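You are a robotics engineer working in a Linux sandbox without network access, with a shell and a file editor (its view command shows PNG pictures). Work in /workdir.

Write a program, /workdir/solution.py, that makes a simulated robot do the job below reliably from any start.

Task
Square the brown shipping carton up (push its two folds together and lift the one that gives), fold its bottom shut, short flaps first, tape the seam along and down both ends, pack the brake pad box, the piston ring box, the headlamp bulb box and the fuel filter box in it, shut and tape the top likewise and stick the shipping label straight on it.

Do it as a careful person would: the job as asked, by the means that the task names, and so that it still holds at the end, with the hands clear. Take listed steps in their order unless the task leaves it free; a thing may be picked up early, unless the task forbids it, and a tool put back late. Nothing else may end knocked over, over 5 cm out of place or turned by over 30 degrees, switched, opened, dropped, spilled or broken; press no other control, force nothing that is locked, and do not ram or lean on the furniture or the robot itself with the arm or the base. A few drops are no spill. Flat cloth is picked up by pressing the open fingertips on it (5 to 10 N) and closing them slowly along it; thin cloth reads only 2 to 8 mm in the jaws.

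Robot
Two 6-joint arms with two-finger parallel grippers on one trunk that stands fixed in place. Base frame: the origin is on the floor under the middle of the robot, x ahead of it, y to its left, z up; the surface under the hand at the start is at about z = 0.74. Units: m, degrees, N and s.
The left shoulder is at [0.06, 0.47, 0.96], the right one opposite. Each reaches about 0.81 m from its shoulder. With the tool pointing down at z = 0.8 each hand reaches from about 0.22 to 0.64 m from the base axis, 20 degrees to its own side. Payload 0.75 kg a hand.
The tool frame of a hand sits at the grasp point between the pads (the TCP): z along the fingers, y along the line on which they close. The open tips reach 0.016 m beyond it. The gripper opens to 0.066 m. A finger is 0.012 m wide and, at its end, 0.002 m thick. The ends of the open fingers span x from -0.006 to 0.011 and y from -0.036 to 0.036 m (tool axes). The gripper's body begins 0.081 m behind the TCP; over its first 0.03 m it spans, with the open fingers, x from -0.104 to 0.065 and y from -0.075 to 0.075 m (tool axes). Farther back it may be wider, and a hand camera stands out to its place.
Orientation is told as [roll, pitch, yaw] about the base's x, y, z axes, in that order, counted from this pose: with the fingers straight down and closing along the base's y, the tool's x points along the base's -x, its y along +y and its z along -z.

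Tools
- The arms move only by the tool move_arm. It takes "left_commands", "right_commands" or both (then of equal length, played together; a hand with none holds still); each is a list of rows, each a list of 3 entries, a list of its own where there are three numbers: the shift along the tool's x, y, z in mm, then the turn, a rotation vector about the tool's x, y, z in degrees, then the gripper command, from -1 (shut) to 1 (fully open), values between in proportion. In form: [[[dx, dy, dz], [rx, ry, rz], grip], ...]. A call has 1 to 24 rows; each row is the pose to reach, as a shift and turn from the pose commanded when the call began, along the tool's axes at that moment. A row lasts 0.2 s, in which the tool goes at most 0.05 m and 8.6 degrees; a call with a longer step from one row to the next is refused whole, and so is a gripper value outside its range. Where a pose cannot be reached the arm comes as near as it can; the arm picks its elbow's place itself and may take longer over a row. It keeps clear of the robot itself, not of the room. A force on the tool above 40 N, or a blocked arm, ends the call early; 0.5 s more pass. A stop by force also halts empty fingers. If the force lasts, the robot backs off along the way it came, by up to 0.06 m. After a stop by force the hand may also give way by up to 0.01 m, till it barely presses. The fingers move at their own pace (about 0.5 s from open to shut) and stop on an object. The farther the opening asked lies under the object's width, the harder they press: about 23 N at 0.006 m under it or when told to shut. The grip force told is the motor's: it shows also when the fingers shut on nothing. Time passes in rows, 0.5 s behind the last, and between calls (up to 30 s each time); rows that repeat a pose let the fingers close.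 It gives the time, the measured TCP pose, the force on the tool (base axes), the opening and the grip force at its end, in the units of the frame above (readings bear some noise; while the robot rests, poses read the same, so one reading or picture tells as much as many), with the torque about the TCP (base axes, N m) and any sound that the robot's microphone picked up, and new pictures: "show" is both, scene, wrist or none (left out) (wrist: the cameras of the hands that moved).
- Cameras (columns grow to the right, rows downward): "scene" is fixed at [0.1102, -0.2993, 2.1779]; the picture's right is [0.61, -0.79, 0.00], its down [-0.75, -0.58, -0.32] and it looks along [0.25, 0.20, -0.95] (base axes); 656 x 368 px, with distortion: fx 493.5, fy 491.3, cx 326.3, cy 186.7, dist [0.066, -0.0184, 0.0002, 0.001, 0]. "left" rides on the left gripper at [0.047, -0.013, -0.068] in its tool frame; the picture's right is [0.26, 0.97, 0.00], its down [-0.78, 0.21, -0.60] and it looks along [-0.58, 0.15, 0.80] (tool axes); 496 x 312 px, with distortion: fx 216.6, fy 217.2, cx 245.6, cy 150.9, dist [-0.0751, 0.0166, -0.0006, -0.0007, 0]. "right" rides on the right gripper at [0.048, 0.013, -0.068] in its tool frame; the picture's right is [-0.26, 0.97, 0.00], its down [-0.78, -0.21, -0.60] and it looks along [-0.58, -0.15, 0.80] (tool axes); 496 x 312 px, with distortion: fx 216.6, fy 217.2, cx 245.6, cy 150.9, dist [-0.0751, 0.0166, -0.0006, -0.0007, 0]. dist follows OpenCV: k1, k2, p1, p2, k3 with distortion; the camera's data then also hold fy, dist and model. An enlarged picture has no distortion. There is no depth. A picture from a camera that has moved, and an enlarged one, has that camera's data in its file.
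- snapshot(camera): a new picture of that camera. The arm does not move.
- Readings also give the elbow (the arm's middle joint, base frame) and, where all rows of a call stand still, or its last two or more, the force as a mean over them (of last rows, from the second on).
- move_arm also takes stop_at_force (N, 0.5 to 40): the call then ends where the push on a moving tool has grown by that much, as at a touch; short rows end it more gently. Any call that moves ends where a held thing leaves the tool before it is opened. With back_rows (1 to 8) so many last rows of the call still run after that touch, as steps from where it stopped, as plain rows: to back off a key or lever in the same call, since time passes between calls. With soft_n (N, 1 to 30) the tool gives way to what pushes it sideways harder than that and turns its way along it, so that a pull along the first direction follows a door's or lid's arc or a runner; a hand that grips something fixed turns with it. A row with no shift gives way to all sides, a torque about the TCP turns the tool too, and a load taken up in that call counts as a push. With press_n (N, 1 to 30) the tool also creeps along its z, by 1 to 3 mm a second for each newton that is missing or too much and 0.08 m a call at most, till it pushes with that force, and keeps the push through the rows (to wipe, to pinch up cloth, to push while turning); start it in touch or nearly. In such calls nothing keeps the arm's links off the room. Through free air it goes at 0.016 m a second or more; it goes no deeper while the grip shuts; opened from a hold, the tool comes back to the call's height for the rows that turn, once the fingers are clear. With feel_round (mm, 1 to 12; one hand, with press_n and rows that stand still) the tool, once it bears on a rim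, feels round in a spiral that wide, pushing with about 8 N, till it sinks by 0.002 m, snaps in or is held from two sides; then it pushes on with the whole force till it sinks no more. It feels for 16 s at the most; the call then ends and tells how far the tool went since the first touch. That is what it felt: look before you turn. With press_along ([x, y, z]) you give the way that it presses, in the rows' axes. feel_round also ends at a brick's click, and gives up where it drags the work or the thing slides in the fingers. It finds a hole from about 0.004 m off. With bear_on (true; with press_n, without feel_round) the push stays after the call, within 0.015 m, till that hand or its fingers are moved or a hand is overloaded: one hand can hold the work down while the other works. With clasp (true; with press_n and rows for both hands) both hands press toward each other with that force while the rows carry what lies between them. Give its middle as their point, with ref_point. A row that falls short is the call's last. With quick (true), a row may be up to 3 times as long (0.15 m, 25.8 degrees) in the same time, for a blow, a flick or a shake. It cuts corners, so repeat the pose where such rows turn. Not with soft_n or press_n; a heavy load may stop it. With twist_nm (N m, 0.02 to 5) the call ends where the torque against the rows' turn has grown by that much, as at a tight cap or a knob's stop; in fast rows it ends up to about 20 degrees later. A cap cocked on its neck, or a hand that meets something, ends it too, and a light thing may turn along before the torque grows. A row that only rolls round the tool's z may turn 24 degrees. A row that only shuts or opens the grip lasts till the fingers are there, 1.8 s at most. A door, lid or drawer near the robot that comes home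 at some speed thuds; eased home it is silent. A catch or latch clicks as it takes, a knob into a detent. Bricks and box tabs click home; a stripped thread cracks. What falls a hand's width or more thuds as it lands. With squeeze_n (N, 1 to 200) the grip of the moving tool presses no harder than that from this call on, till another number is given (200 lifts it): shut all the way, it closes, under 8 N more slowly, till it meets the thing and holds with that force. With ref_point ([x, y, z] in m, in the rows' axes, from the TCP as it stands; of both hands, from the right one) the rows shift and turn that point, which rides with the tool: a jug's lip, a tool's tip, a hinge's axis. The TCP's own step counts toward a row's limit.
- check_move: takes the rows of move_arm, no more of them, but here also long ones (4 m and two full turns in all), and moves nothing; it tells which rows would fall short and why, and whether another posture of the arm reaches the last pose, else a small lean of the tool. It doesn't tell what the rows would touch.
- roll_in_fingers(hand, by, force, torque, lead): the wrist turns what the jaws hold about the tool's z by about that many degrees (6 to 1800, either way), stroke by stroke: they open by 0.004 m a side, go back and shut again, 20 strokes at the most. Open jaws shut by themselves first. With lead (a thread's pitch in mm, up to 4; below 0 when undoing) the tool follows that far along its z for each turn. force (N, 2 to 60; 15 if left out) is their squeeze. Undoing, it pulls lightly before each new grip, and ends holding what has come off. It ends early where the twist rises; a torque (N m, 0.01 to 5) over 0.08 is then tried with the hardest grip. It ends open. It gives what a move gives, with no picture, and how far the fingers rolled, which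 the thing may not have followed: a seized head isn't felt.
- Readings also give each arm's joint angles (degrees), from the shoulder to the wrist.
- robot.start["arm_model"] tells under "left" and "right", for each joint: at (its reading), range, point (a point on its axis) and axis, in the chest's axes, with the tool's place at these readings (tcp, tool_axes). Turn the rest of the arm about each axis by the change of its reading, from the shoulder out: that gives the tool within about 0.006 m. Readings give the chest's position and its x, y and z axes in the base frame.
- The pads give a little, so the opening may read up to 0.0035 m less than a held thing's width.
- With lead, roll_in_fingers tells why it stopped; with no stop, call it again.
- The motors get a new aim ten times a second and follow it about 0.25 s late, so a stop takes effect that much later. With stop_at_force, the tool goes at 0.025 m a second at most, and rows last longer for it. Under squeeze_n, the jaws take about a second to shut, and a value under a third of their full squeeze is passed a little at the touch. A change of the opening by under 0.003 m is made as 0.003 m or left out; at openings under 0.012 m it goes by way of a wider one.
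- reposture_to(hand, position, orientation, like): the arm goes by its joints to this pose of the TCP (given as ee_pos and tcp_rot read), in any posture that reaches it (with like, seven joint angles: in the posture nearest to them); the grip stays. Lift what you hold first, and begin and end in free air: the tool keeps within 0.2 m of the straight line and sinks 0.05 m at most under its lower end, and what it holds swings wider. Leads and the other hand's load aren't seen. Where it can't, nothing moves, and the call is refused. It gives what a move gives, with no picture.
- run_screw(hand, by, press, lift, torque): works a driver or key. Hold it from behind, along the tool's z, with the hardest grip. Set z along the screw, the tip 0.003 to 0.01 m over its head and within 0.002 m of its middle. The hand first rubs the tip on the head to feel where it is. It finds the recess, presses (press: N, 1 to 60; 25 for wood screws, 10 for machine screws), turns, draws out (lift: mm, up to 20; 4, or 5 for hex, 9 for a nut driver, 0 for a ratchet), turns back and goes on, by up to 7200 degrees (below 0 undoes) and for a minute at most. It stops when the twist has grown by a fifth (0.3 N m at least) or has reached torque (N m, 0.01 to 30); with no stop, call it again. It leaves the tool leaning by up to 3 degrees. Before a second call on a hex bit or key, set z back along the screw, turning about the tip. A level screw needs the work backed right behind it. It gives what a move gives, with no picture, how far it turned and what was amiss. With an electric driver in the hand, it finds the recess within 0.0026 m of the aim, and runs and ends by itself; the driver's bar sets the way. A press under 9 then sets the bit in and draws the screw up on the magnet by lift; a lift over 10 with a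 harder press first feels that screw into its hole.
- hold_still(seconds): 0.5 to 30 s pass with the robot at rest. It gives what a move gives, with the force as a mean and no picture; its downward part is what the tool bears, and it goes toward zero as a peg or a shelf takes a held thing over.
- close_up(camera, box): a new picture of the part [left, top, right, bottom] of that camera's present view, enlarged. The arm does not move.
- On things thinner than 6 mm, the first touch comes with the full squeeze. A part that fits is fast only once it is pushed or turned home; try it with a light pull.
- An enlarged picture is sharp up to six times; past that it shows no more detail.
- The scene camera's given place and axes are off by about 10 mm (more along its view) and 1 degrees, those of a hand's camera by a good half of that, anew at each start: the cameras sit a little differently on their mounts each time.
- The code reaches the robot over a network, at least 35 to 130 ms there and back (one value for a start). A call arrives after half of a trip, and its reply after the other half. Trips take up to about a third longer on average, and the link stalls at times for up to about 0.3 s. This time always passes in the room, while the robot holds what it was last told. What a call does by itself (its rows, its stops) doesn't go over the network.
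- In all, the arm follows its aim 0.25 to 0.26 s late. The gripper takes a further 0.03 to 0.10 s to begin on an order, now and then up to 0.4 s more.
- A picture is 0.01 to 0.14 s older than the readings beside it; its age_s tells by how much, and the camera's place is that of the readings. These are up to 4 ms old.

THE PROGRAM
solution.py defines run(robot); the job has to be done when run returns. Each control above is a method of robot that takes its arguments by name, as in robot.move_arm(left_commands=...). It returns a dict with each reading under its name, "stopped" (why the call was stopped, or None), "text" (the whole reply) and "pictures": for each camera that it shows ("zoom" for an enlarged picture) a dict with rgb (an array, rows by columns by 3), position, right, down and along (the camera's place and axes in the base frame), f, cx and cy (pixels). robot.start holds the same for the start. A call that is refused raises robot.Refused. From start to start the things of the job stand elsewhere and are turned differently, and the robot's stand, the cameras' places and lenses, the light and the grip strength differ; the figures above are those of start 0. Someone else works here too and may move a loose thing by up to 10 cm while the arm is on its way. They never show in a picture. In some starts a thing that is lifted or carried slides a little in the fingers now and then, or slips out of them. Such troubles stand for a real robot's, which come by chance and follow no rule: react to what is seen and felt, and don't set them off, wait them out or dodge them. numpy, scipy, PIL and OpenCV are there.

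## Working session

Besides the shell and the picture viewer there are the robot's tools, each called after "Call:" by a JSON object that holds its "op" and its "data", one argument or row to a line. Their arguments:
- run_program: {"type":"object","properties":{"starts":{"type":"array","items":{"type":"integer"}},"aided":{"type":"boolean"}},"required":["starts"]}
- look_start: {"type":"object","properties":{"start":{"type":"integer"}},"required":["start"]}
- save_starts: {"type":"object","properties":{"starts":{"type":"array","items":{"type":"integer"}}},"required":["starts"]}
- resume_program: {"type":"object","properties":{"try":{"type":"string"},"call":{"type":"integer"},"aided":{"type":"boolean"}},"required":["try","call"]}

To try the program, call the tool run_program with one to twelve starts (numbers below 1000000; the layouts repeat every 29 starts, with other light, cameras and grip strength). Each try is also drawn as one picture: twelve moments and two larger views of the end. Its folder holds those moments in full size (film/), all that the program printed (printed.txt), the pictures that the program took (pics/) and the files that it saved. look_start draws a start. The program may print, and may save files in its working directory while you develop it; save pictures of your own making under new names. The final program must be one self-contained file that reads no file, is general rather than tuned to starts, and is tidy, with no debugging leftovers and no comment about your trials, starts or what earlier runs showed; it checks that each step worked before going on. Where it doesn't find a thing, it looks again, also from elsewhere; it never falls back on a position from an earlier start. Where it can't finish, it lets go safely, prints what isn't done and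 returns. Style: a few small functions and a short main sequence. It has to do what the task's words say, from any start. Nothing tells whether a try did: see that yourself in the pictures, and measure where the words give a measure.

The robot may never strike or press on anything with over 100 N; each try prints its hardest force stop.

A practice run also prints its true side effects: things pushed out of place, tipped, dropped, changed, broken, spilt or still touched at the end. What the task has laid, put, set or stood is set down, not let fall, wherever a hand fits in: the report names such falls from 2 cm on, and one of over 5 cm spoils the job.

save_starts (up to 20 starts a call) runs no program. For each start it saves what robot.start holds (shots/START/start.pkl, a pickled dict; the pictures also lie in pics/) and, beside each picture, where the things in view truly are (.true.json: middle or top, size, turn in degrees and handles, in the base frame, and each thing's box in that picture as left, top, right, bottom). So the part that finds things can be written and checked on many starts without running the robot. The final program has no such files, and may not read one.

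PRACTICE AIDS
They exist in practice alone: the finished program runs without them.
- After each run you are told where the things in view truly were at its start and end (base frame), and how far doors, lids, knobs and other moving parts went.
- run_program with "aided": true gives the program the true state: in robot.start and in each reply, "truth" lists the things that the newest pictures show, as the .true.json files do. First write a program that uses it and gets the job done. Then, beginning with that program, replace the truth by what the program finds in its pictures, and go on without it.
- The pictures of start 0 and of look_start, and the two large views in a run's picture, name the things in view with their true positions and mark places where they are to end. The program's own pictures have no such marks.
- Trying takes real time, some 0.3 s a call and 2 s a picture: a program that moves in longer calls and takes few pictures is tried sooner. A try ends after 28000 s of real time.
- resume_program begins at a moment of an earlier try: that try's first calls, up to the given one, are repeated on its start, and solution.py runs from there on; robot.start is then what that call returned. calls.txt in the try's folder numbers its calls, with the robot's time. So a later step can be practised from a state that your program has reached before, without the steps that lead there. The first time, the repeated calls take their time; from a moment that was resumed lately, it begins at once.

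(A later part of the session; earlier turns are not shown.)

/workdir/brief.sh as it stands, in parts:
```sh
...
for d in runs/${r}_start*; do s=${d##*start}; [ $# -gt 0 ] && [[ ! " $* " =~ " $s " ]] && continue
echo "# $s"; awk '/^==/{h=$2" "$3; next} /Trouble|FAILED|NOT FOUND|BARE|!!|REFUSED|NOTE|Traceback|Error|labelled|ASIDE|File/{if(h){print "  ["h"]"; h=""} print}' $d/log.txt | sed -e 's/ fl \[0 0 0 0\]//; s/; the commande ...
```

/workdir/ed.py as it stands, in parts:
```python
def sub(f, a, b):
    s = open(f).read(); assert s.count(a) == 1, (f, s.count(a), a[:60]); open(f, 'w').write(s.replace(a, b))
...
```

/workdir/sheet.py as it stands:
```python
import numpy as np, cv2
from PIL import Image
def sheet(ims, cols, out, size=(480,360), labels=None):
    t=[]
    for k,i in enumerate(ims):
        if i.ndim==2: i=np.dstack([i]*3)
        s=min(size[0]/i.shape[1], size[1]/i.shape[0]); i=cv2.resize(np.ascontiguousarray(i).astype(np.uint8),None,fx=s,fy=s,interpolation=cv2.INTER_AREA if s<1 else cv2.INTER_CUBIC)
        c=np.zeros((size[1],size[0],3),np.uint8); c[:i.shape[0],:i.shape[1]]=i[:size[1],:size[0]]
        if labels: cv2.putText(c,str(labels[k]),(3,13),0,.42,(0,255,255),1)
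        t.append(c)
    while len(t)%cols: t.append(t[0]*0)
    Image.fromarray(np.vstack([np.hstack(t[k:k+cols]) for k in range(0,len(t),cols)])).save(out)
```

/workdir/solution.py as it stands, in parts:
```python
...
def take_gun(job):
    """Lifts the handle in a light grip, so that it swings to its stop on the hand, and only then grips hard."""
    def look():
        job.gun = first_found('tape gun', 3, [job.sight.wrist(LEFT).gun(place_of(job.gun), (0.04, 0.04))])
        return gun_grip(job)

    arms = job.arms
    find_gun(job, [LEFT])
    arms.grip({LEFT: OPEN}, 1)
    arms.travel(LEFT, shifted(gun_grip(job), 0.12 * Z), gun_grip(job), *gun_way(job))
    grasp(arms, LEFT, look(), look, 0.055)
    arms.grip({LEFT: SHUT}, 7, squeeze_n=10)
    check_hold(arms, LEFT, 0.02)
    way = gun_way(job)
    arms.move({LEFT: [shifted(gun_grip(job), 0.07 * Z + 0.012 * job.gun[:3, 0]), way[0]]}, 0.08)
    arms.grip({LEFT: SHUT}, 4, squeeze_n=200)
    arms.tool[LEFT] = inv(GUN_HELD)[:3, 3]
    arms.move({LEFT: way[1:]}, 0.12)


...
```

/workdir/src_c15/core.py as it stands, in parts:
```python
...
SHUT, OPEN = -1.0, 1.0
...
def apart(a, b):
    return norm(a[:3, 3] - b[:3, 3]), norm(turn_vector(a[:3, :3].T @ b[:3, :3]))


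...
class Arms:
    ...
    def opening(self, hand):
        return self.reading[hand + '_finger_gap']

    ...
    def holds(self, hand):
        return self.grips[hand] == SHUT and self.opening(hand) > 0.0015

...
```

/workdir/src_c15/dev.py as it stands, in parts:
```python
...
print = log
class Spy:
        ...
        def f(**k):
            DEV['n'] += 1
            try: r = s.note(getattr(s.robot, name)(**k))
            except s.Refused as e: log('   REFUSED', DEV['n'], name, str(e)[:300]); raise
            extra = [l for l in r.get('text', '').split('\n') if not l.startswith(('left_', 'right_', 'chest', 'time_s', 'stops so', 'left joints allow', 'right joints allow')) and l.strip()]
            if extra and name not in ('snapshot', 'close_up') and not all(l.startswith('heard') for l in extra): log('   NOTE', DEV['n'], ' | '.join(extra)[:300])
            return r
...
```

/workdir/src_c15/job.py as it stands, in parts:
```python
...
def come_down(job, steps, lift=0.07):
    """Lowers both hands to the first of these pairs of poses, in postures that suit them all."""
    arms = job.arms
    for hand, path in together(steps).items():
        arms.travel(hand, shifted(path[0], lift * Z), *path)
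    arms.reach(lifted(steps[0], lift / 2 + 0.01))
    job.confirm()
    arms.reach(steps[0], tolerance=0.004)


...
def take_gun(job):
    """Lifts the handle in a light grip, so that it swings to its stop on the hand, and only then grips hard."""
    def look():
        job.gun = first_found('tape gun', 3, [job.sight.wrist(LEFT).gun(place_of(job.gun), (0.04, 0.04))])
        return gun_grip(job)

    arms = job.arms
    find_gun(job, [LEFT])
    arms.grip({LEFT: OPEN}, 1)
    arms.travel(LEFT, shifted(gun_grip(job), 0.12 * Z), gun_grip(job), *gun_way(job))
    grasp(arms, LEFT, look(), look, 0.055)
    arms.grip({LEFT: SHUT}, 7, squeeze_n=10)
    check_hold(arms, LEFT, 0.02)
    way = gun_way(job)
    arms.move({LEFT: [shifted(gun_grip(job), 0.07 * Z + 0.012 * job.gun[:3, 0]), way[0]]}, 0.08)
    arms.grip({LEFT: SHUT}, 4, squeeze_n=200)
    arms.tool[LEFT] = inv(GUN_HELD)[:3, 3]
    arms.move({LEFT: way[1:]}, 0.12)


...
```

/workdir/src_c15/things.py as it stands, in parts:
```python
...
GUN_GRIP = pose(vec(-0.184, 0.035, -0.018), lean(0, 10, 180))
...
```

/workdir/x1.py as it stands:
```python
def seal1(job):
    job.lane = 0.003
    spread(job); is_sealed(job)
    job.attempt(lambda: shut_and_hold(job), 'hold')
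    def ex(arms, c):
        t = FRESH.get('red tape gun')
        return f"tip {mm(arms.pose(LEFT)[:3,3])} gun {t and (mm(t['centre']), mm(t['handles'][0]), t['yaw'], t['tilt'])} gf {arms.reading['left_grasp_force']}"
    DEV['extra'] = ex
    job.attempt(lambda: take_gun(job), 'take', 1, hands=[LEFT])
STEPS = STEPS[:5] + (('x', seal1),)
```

```bash
cd /workdir && grep -l "held thing left" runs/*/log.txt | while read f; do echo $f $(grep -n "held thing left\|^== " $f | grep -B1 "held thing left" | grep -v "^--" | cut -c1-75 | tr '\n' ' ' | cut -c1-170); done; echo; grep -l "== 6 tip_over" runs/*/log.txt | sed 's/.*start//; s/\/log.txt//' | sort -n | uniq | tr '\n' ' '; echo; grep -l "== 10 fold" runs/*/log.txt | sed 's/.*start//; s/\/log.txt//' | sort -n | uniq | tr '\n' ' '
```

```text
runs/056_start0/log.txt 2:== 1 square_up call 5 t=5.4 10: NOTE 27 stopped in row 3 (right hand): the held thing left the tool; 12:Trying again to square the carton up: stopped in row 3 (right
runs/136_start13/log.txt 20:== 4 fold_short_flaps 140 t=324 22: NOTE 156 stopped in row 2 (left hand): the held thing left the tool; 23:Trouble in trying to fold the short flaps: stopped in ro
runs/139_start25/log.txt 18:== 5 shut_and_tape 171 t=378 30: NOTE 404 stopped in row 3 (left hand): the held thing left the tool;
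runs/139_start44/log.txt 18:== 4 fold_short_flaps 167 t=359 22: NOTE 188 stopped in row 6 (left hand): the held thing left the tool; 23: NOTE 191 stopped in row 5 (left hand): the held thing
runs/144_start44/log.txt 1:== 4 fold_short_flaps 171 t=365 18: NOTE 205 stopped in row 2 (left hand): the held thing left the tool; 46: NOTE 274 stopped in row 13 (left hand): the held thing
runs/145_start44/log.txt 1:== 4 fold_short_flaps 171 t=365 17: NOTE 209 stopped in row 2 (left hand): the held thing left the tool; 20: NOTE 213 stopped in row 2 (left hand): the held thing
runs/158_start164/log.txt 23:== 5 shut_and_tape 248 t=487 24: NOTE 312 stopped in row 10 (left hand): the held thing left the tool; 25:Trouble in trying to take the tape gun: stopped in row 10 (
runs/159_start164/log.txt 1:== 5 seal1 252 t=491 12: NOTE 324 stopped in row 10 (left hand): the held thing left the tool; 14:Trouble in trying to take: stopped in row 10 (left hand): the held t

34 56 58 59 68 71 73 80 86 118 120 122 123 124 125 128 130 132 133 143 146 156 158 162 163 165 
34 56 58 59 68 73 80 118 120 122 123 124 125 128 130 132 143 146 156 158 162 163 165 
```

```bash
cd /workdir && ./b.py -r 158:164:5 -v take_gun -c 2 -x x1.py
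```

```text
resume 158_start164 call 248
```

Call:
{"op": "resume_program", "data": {
  "try": "158_start164",
  "call": 248,
  "aided": true
}}

```text
start 164: the program ran to its end; ended at 621 s after 146 calls; force stops 0; side effects: spares carton back bottom is still touched; spares carton front bottom is still touched; tape gun is still touched; picture: runs/160_start164/film.png
truly, at the start (base frame, m): brown shipping carton middle [0.42, 0.025, 0.742], turned -90.0 degrees; brake pad box middle [0.667, -0.485, 0.764], turned -172.0 degrees; brown shipping carton inside top [0.375, 0.025, 0.828], turned -90.0 degrees; piston ring box middle [0.647, -0.387, 0.76], turned -165.0 degrees; headlamp bulb box middle [0.52, -0.515, 0.769], turned -167.0 degrees; fuel filter box middle [0.5, -0.417, 0.768], turned -170.0 degrees; shipping label middle [0.505, 0.422, 0.824], turned -90.0 degrees; brown shipping carton left bottom flap middle [0.33, 0.06, 0.749], turned to 0.0 degrees (shut 90.0, open 0.0); brown shipping carton front bottom flap middle [0.326, 0.025, 0.742], turned to 0.0 degrees (shut 90.0, open 0.0); brown shipping carton left wall middle [0.42, 0.06, 0.749], turned to 2.0 degrees (shut 90.0, open 0.0); brown shipping carton left top flap middle [0.51, 0.06, 0.749], turned to 0.0 degrees (shut 90.0, open 0.0); brown shipping carton front top flap middle [0.514, 0.025, 0.742], turned to 0.0 degrees (shut 90.0, open 0.0); brown shipping carton back bottom flap middle [0.326, -0.145, 0.752], turned to 0.0 degrees (shut 90.0, open 0.0); brown shipping carton back wall middle [0.42, -0.145, 0.752], turned to 178.0 degrees (shut 90.0, open 0.0); red tape gun middle [0.444, 0.275, 0.778], turned 0.0 degrees; brown shipping carton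 back top flap middle [0.514, -0.145, 0.752], turned to 0.0 degrees (shut 90.0, open 0.0)
truly, at the end (base frame, m): brown shipping carton middle [0.284, 0.088, 0.876], turned -140.0 degrees; brake pad box middle [0.667, -0.485, 0.764], turned -172.0 degrees; brown shipping carton inside top [0.34, 0.022, 0.921], turned -140.0 degrees; piston ring box middle [0.647, -0.387, 0.76], turned -165.0 degrees; headlamp bulb box middle [0.52, -0.515, 0.769], turned -167.0 degrees; fuel filter box middle [0.5, -0.417, 0.768], turned -170.0 degrees; shipping label middle [0.505, 0.422, 0.824], turned -90.0 degrees; brown shipping carton right bottom flap middle [0.278, -0.032, 0.923], turned to 90.3 degrees (shut 90.0, open 0.0); brown shipping carton right wall middle [0.244, -0.059, 0.876], turned to 87.7 degrees (shut 90.0, open 0.0); red tape gun middle [0.227, 0.174, 1.122], turned -140.0 degrees; brown shipping carton back bottom flap middle [0.363, -0.016, 0.927], turned to 90.3 degrees (shut 90.0, open 0.0); brown shipping carton front bottom flap middle [0.312, 0.055, 0.927], turned to 90.3 degrees (shut 90.0, open 0.0); brown shipping carton left bottom flap middle [0.397, 0.072, 0.923], turned to 90.1 degrees (shut 90.0, open 0.0); brown shipping carton right top flap middle [0.244, -0.059, 0.786], turned to 0.0 degrees (shut 90.0, open 0.0); brown shipping carton front top flap middle [0.285, 0.087, 0.783], turned to 2.8 degrees (shut 90.0, open 0.0); brown shipping carton left wall middle [0.431, 0.098, 0.876], turned to 87.7 degrees (shut 90.0, open 0.0)
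truly, parts that move: brown shipping carton left bottom flap turns from 90 (shut) to 0 (open) degrees: 0 at the start, 0 to 90.2 on the way, 90.1 at the end; brown shipping carton front bottom flap turns from 90 (shut) to 0 (open) degrees: 0 at the start, -23.7 to 90.3 on the way, 90.3 at the end; brown shipping carton left wall turns from 90 (shut) to 0 (open) degrees: 2 at the start, 2 to 89 on the way, 87.7 at the end; brown shipping carton left top flap turns from 90 (shut) to 0 (open) degrees: 0 at the start, 0 to 0 on the way, 0 at the end; brown shipping carton front top flap turns from 90 (shut) to 0 (open) degrees: 0 at the start, 0 to 4.3 on the way, 2.8 at the end; brown shipping carton back bottom flap turns from 90 (shut) to 0 (open) degrees: 0 at the start, -23.3 to 90.3 on the way, 90.3 at the end; brown shipping carton back wall turns from 90 (shut) to 0 (open) degrees: 178 at the start, 91 to 178 on the way, 92.3 at the end; brown shipping carton back top flap turns from 90 (shut) to 0 (open) degrees: 0 at the start, -2.3 to 1.5 on the way, -1.2 at the end
```

```bash
cd /workdir && tail -26 runs/160_start164/log.txt | sed 's/array//g; s/  */ /g' | cut -c1-170
```

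```text
 346 tip [398 256 762] gun (([444, 275, 778]), ([350, 258, 778]), 0.0, 0) gf 9.8
 348 tip [398 255 762] gun (([444, 275, 778]), ([350, 258, 778]), 0.0, 0) gf 9.3
 350 tip [398 255 762] gun (([444, 275, 778]), ([350, 258, 778]), 0.0, 0) gf 8.6
 352 tip [398 255 762] gun (([444, 275, 778]), ([350, 258, 778]), 0.0, 0) gf 10.0
 354 L [197 147 -99] F[-1 1 -9] g22 tip [393 260 778] gun (([439, 281, 787]), ([346, 263, 797]), 0.0, 7) gf 8.3
 356 L [202 144 -73] F[-1 -1 -7] g22 tip [398 260 804] gun (([446, 281, 807]), ([355, 264, 830]), 0.0, 14) gf 10.4
 358 L [209 138 -48] F[ 0 0 -7] g22 tip [408 260 829] gun (([455, 281, 826]), ([369, 264, 861]), 0.0, 22) gf 10.2
 360 L [219 131 -24] F[ 0 -1 -7] g22 tip [420 262 853] gun (([466, 283, 843]), ([385, 266, 890]), -1.0, 30) gf 9.5
 362 L [229 124 -2] F[ 1 -1 -8] g22 tip [432 262 875] gun (([476, 283, 859]), ([403, 267, 918]), -1.0, 38) gf 9.8
 364 tip [431 263 876] gun (([476, 284, 860]), ([403, 267, 918]), -1.0, 38) gf 31.8
 366 tip [432 263 877] gun (([476, 284, 860]), ([403, 267, 919]), -1.0, 38) gf 32.5
 368 L [220 131 42] F[ 1 -1 -8] g22 tip [421 262 919] gun (([464, 283, 901]), ([393, 266, 961]), 0.0, 40) gf 32.1
 370 L [210 136 83] F[ 1 -1 -8] g22 tip [410 260 960] gun (([453, 281, 943]), ([ 383, 263, 1004]), 0.0, 41) gf 32.6
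 372 L [204 142 127] F[ 2 -2 -8] g22 tip [ 402 260 1004] gun (([445, 281, 985]), ([ 376, 263, 1049]), 1.0, 43) gf 32.3
 374 L [191 147 156] F[ 0 -1 -8] g22 tip [ 389 255 1033] gun (([ 429, 280, 1012]), ([ 366, 257, 1079]), 5.0, 45) gf 32.2
 376 L [175 148 169] F[ 1 -1 -8] g22 tip [ 376 245 1046] gun (([ 410, 277, 1021]), ([ 357, 246, 1094]), 13.0, 50) gf 32.6
 378 L [159 148 188] F[ 2 -8 0] g22 tip [ 364 235 1065] gun (([ 390, 270, 1035]), ([ 347, 236, 1113]), 21.0, 55) gf 32.8
 380 L [143 153 202] F[ 2 -8 -1] g22 tip [ 348 229 1079] gun (([ 365, 266, 1045]), ([ 335, 231, 1128]), 29.0, 61) gf 32.7
 382 L [127 157 215] F[ 3 -7 -1] g22 tip [ 334 221 1092] gun (([ 341, 257, 1055]), ([ 324, 224, 1143]), 37.0, 67) gf 32.7
 384 L [113 159 228] F[ 3 -8 0] g22 tip [ 322 214 1105] gun (([ 320, 248, 1065]), ([ 314, 220, 1156]), 47.0, 73) gf 32.6
 386 L [ 96 161 243] F[ 2 -6 0] g22 tip [ 307 204 1120] gun (([ 296, 233, 1077]), ([ 302, 213, 1170]), 59.0, 78) gf 32.8
 388 L [ 79 164 256] F[ 2 -5 -1] g22 tip [ 293 196 1133] gun (([ 275, 217, 1090]), ([ 290, 208, 1183]), 78.0, 83) gf 32.2
 390 L [ 61 167 269] F[ 2 -6 0] g22 tip [ 277 187 1146] gun (([ 254, 200, 1103]), ([ 275, 203, 1196]), 145.0, 87) gf 32.7
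 392 L [ 44 170 279] F[ 1 -4 0] g22 tip [ 262 178 1156] gun (([ 235, 182, 1115]), ([ 260, 197, 1205]), -154.0, 89) gf 32.3
 394 L [ 36 171 285] F[ 1 -6 0] g22 tip [ 255 174 1162] gun (([ 227, 174, 1122]), ([ 253, 195, 1211]), -141.0, 90) gf 32.1
== end call 394 t 621.4
```

```bash
cd /workdir && ./b.py -r 158:164:5 -v take_gun -c 24 -x x1.py && sed -i 's/7, squeeze_n=10)/7, squeeze_n=20)/' solution.py && grep -c "squeeze_n=20)" solution.py
```

```text
resume 158_start164 call 248
1
```

Call:
{"op": "resume_program", "data": {
  "try": "158_start164",
  "call": 248,
  "aided": true
}}

```text
start 164: the program ran to its end; ended at 597 s after 84 calls; force stops 0; side effects: spares carton back bottom is still touched; spares carton front bottom is still touched; tape gun is still touched; picture: runs/161_start164/film.png
truly, at the start (base frame, m): brown shipping carton middle [0.42, 0.025, 0.742], turned -90.0 degrees; brake pad box middle [0.667, -0.485, 0.764], turned -172.0 degrees; brown shipping carton inside top [0.375, 0.025, 0.828], turned -90.0 degrees; piston ring box middle [0.647, -0.387, 0.76], turned -165.0 degrees; headlamp bulb box middle [0.52, -0.515, 0.769], turned -167.0 degrees; fuel filter box middle [0.5, -0.417, 0.768], turned -170.0 degrees; shipping label middle [0.505, 0.422, 0.824], turned -90.0 degrees; brown shipping carton left bottom flap middle [0.33, 0.06, 0.749], turned to 0.0 degrees (shut 90.0, open 0.0); brown shipping carton front bottom flap middle [0.326, 0.025, 0.742], turned to 0.0 degrees (shut 90.0, open 0.0); brown shipping carton left wall middle [0.42, 0.06, 0.749], turned to 2.0 degrees (shut 90.0, open 0.0); brown shipping carton left top flap middle [0.51, 0.06, 0.749], turned to 0.0 degrees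 (shut 90.0, open 0.0); brown shipping carton front top flap middle [0.514, 0.025, 0.742], turned to 0.0 degrees (shut 90.0, open 0.0); brown shipping carton back bottom flap middle [0.326, -0.145, 0.752], turned to 0.0 degrees (shut 90.0, open 0.0); brown shipping carton back wall middle [0.42, -0.145, 0.752], turned to 178.0 degrees (shut 90.0, open 0.0); red tape gun middle [0.444, 0.275, 0.778], turned 0.0 degrees; brown shipping carton back top flap middle [0.514, -0.145, 0.752], turned to 0.0 degrees (shut 90.0, open 0.0)
truly, at the end (base frame, m): brown shipping carton middle [0.282, 0.088, 0.876], turned -139.0 degrees; brake pad box middle [0.667, -0.485, 0.764], turned -172.0 degrees; brown shipping carton inside top [0.339, 0.023, 0.921], turned -139.0 degrees; piston ring box middle [0.647, -0.387, 0.76], turned -165.0 degrees; headlamp bulb box middle [0.52, -0.515, 0.769], turned -167.0 degrees; fuel filter box middle [0.5, -0.417, 0.768], turned -170.0 degrees; shipping label middle [0.505, 0.422, 0.824], turned -90.0 degrees; brown shipping carton right bottom flap middle [0.279, -0.032, 0.923], turned to 90.3 degrees (shut 90.0, open 0.0); brown shipping carton right wall middle [0.245, -0.06, 0.876], turned to 87.7 degrees (shut 90.0, open 0.0); red tape gun middle [0.224, 0.173, 1.122], turned -147.0 degrees; brown shipping carton back bottom flap middle [0.363, -0.014, 0.927], turned to 90.3 degrees (shut 90.0, open 0.0); brown shipping carton front bottom flap middle [0.31, 0.056, 0.927], turned to 90.3 degrees (shut 90.0, open 0.0); brown shipping carton back wall middle [0.392, -0.046, 0.876], turned to 92.3 degrees (shut 90.0, open 0.0); brown shipping carton left bottom flap middle [0.395, 0.074, 0.923], turned to 90.1 degrees (shut 90.0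, open 0.0); brown shipping carton right top flap middle [0.245, -0.06, 0.786], turned to 0.0 degrees (shut 90.0, open 0.0); brown shipping carton front top flap middle [0.283, 0.087, 0.783], turned to 2.7 degrees (shut 90.0, open 0.0)
truly, parts that move: brown shipping carton left bottom flap turns from 90 (shut) to 0 (open) degrees: 0 at the start, 0 to 90.2 on the way, 90.1 at the end; brown shipping carton front bottom flap turns from 90 (shut) to 0 (open) degrees: 0 at the start, -23.7 to 90.3 on the way, 90.3 at the end; brown shipping carton left wall turns from 90 (shut) to 0 (open) degrees: 2 at the start, 2 to 89 on the way, 87.7 at the end; brown shipping carton left top flap turns from 90 (shut) to 0 (open) degrees: 0 at the start, 0 to 0 on the way, 0 at the end; brown shipping carton front top flap turns from 90 (shut) to 0 (open) degrees: 0 at the start, -0.2 to 3.8 on the way, 2.7 at the end; brown shipping carton back bottom flap turns from 90 (shut) to 0 (open) degrees: 0 at the start, -23.3 to 90.3 on the way, 90.3 at the end; brown shipping carton back wall turns from 90 (shut) to 0 (open) degrees: 178 at the start, 91 to 178 on the way, 92.3 at the end; brown shipping carton back top flap turns from 90 (shut) to 0 (open) degrees: 0 at the start, -2.5 to 2 on the way, -1.6 at the end
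```

```bash
cd /workdir && tail -9 runs/161_start164/log.txt | sed 's/array//g; s/  */ /g' | cut -c1-190
```

```text
 315 reached L [202 134 -80] F[ 1 -1 2] g66 (0.337,0.021) az 42 sh 88 tip [399 256 797] gun (([444, 275, 778]), ([350, 258, 778]), 0.0, 0) gf 0.2
 317 L [ 203 133 -113] F[ 1 -2 3] g66 tip [400 256 764] gun (([444, 275, 778]), ([350, 258, 778]), 0.0, 0) gf 0.0
 322 reached tip [399 256 763] gun (([444, 275, 778]), ([350, 258, 778]), 0.0, 0) gf 0.0
 324 (0.337,0.021) az 41 sh 88 tip [399 255 762] gun (([444, 275, 778]), ([350, 258, 778]), 0.0, 0) gf 19.5
 326 L [229 118 -6] F[ 1 0 -8] g22 tip [431 261 871] gun (([473, 281, 857]), ([399, 265, 914]), -1.0, 37) gf 20.2
 328 L [230 117 -3] F[ 0 1 -8] g22 tip [432 260 874] gun (([474, 281, 859]), ([400, 265, 916]), -1.0, 37) gf 32.6
 330 L [ 72 164 263] F[ 2 -6 0] g22 (0.337,0.021) az 42 sh 88 tip [ 282 192 1140] gun (([ 260, 209, 1099]), ([ 280, 204, 1192]), 106.0, 84) gf 32.4
 332 L [ 38 171 284] F[-1 -5 0] g22 tip [ 252 174 1161] gun (([ 224, 173, 1122]), ([ 251, 194, 1211]), -147.0, 89) gf 32.7
== end call 332 t 597.3
```

```bash
cd /workdir && grep -H "was moved\|keep its place" runs/1[3-6]*/log.txt | cut -c1-130 | head; echo; cat runs/15[348]*/log.txt | grep "^Trouble" | cut -c1-110 | sort | uniq -c | sort -rn; echo; cat runs/15[348]*/log.txt | grep "   held" | grep -o "\[[-0-9 ]*\]" | tr -d '[]' | python3 -c "
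import sys,numpy as np; a=np.array([[int(x) for x in l.split()] for l in sys.stdin]); a=a[abs(a).max(1)<60]; print(len(a),a.mean(0),a.std(0),a.min(0),a.max(0))"; ls runs/158_start164/; cat runs/158_start164/*.json 2>/dev/null | head -c 600
```

```text
runs/149_start56/log.txt:Trouble in trying to square the carton up: the carton was moved
runs/151_start86/log.txt:Trouble in trying to pack the piston ring box: it does not keep its place
runs/151_start86/log.txt:Trouble in trying to pack the piston ring box: it does not keep its place

      9 Trouble in trying to square the carton up: no room for a finger beside a fold
      6 Trouble in trying to take the tape gun: the tape gun was not found
      5 Trouble in trying to square the carton up: the folds did not give
      3 Trouble in trying to shut and tape the carton: the tape did not take
      2 Trouble in trying to take the tape gun: the fingers missed it
      2 Trouble in trying to square the carton up: a fingertip slipped off its fold
      2 Trouble in trying to shut and tape the carton: could not take the tape gun
      1 Trouble in trying to take the tape gun: stopped in row 2 (left hand): the force on the tool passed its limit a
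      1 Trouble in trying to take the tape gun: stopped in row 10 (left hand): the held thing left the tool; the comma
      1 Trouble in trying to square the carton up: stopped in row 13 (left hand): the force on the tool passed its lim
      1 Trouble in trying to shut and tape the carton: stopped in row 16 (left hand): the force on the tool passed its
      1 Trouble in trying to shut and tape the carton: stopped in row 11 (left hand): the force on the tool passed its
      1 Trouble in trying to shut and tape the carton: it found no way there; nothing moved

143 [2.90909091 3.03496503 6.17482517] [2.45493392 4.99847891 7.45927375] [ -3  -4 -11] [ 8 21 29]
calls.txt
film
film.png
log.txt
pics
printed.txt
solution.py
state.pkl
```

```bash
cd /workdir && python3 - <<'E'
import numpy as np, glob
from PIL import Image
from sheet import sheet
fs=[glob.glob(f'runs/158_start164/pics/{n}_*.png')[0] for n in (399,420,439,458,499)]
ims=[np.array(Image.open(f).convert('RGB'))[60:330,120:480] for f in fs]+[np.array(Image.open('runs/158_start164/pics/498_zoom.png').convert('RGB'))]
sheet(ims,3,'v/a.png',(480,360),[f.split('/')[-1] for f in fs]+['498'])
E
sed -n 415,456p runs/158_start164/calls.txt | awk '{printf "%s:%s%s ", $1,$2,($4=="move_arm"?"":"("$4")")}'
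```

```text
415:734.2 416:735.6 417:737.0 418:739.1 419:740.1 420:740.2(snapshot) 421:741.8 422:743.3 423:744.1 424:744.9 425:746.4 426:747.5 427:748.2 428:749.2 429:750.8 430:752.1 431:753.7 432:754.7 433:755.4 434:756.8 435:757.5 436:758.5 437:759.3 438:760.8 439:763.0 440:763.8 441:765.1 442:766.1 443:767.0 444:767.8 445:769.4 446:771.4 447:776.7 448:777.7 449:783.1 450:785.8 451:788.9 452:792.5 453:794.2 454:795.5 455:798.7 456:802.3 
```

View /workdir/v/a.png

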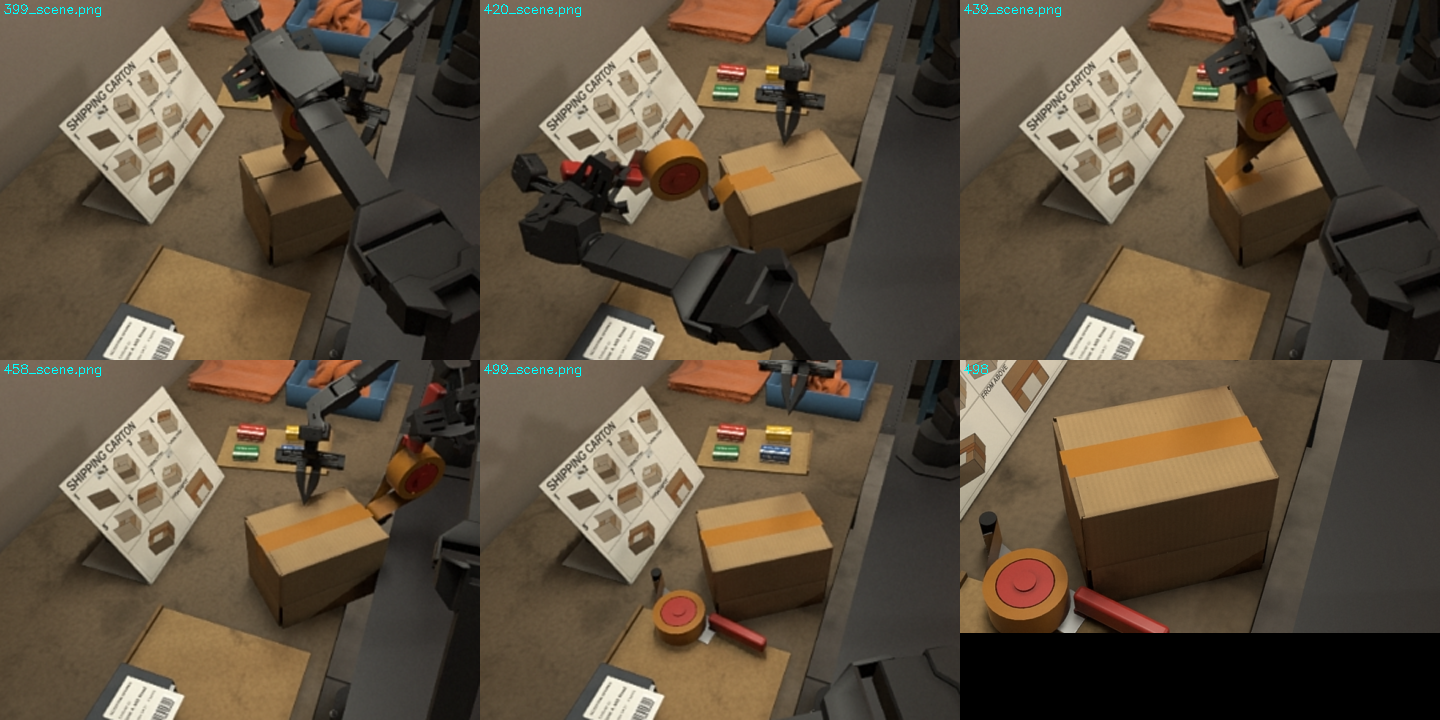

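```bash
cd /workdir && for f in runs/1{47,48,49,50,51,52,53,54,58}_*/log.txt; do grep -A3 "   held" $f | grep "held\|did not take\|BARE" | sed 's/Trouble in trying to shut and tape the carton://; s/  */ /g; s/\[[0-9 ]\{17,\}\]/T/g' | tr '\n' ';' | sed 's/; held/\n  held/g' | grep "take\|BARE\|ASIDE" | sed "s|^|$(echo $f | cut -d/ -f2) |" | cut -c1-190; done
```

```text
148_start25  held [5 1 4] f5 [4 1 1] f3 [5 8 1] f5 [ 6 3 -8] f3; BARE tape T [38 37 39] [60 59 60 61 57 0] [45 40 47]
151_start58   held ; the tape did not take
151_start59  held [6 2 7] f8 [7 5 2] f3 [6 8 5] f10 [7 6 4] f5.5; BARE tape T [50 47 1] T [53 46 54]
151_start86  held [ 2 -5 -11] ASIDE-16 f5 [ 3 -2 -18] ASIDE-16 f7 [ 2 6 -6] f5 [-1 2 -2] f3;
153_start118  held [ 3 -3 19] f8 [ 2 -2 10] ASIDE+16 f8.5 [ 4 14 12] f8 [ 1 2 20] f8.5; BARE tape T [41 42 43] T [ 1 48 56]
153_start118   held [ 1 -3 29] ASIDE+16 f3; BARE tape T [38 41 43] T [ 1 48 55]
154_start120  held [-1 -3 23] f5 [ 0 -3 24] ASIDE+18 f7 [-1 6 18] f5 [-3 -3 17] f7
154_start120   held [3 0 3] f8 [ 4 -1 -1] f7 [ 4 13 -3] f5 [ 0 -2 -1] f7; BARE tape T [48 46 45] T [ 4 52 55]
154_start123   held [ 6 2 -10] ASIDE-13 f5 [ 6 1 -9] f7 [ 6 12 0] f8 [4 8 2] f5.5;
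154_start125   held [ 4 1 -9] ASIDE-13 f5 [ 4 -1 -11] ASIDE-13 f3 [ 6 12 -3] ASIDE-13 f5 [ 1 -2 9] f5.5; BARE tape T [ 3 3 18] T [56 56 57]
154_start125   held [ 6 3 -7] ASIDE-3 f7;
158_start156  held [ 1 -1 21] f5 [ 0 -2 21] f5.5 [ 1 10 15] f5 [ 0 0 18] f8.5; BARE tape T [44 42 43] T [ 2 51 52]
158_start156   held [ 3 -1 13] f5 [ 2 -1 6] f8.5 [ 2 21 2] f5 [0 3 5] f7; BARE tape T [46 42 41] T [ 2 49 52]
158_start158   held ; the tape did not take
158_start162   held [ 5 1 -6] ASIDE-13 f5 [ 7 1 -6] f5.5 [5 9 3] f8 [4 3 4] f5.5;
158_start163  held ; the tape did not take
158_start163   held [ 0 -1 15] f5 [1 2 3] f3 [1 7 6] f5 [-3 -3 8] f3; BARE tape T [38 37 2] T [63 56 57]
158_start163   held [4 2 9] ASIDE+9 f8.5
158_start163   held [ 4 0 14] f8 [4 1 4] f8.5 [ 4 17 7] f8 [2 2 8] f7; BARE tape T [41 41 39] T [ 5 56 56]
158_start164   held ; the tape did not take; BARE tape T [0 0 0] T [1 0 0]
```

```bash
cd /workdir && cat ed.py | head -20 && python3 - <<'E'
from ed import *
sub(C, "return self.grips[hand] == SHUT and self.opening(hand) > 0.0015", "return self.grips[hand] == SHUT and self.opening(hand) > 0.0015 and self.reading[hand + '_grasp_force'] > 3")
sub(J, "squeeze_n=10)", "squeeze_n=18)")
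sub(J, """    arms = job.arms
    if apart(job.gun @ GUN_GRIP, job.gun_home @ GUN_GRIP)[0] > 0.025:  # someone has given it another place
        job.gun_home = job.gun
    job.gun = job.gun_home
""", """    arms, job.gun = job.arms, job.gun_home
""")
sub(J, "Lifts the handle in a light grip,", "Lifts the handle in an easy grip,")
E
./b.py
```

```text
def sub(f, a, b):
    s = open(f).read(); assert s.count(a) == 1, (f, s.count(a), a[:60]); open(f, 'w').write(s.replace(a, b))
def cut(f, a, z, b):
    s = open(f).read(); i = s.index(a); j = s.index(z, i) if z else len(s); open(f, 'w').write(s[:i] + b + s[j:])
C, J, S, T, D = ('/workdir/src/' + n + '.py' for n in ('core', 'job', 'see', 'things', 'dev'))
```

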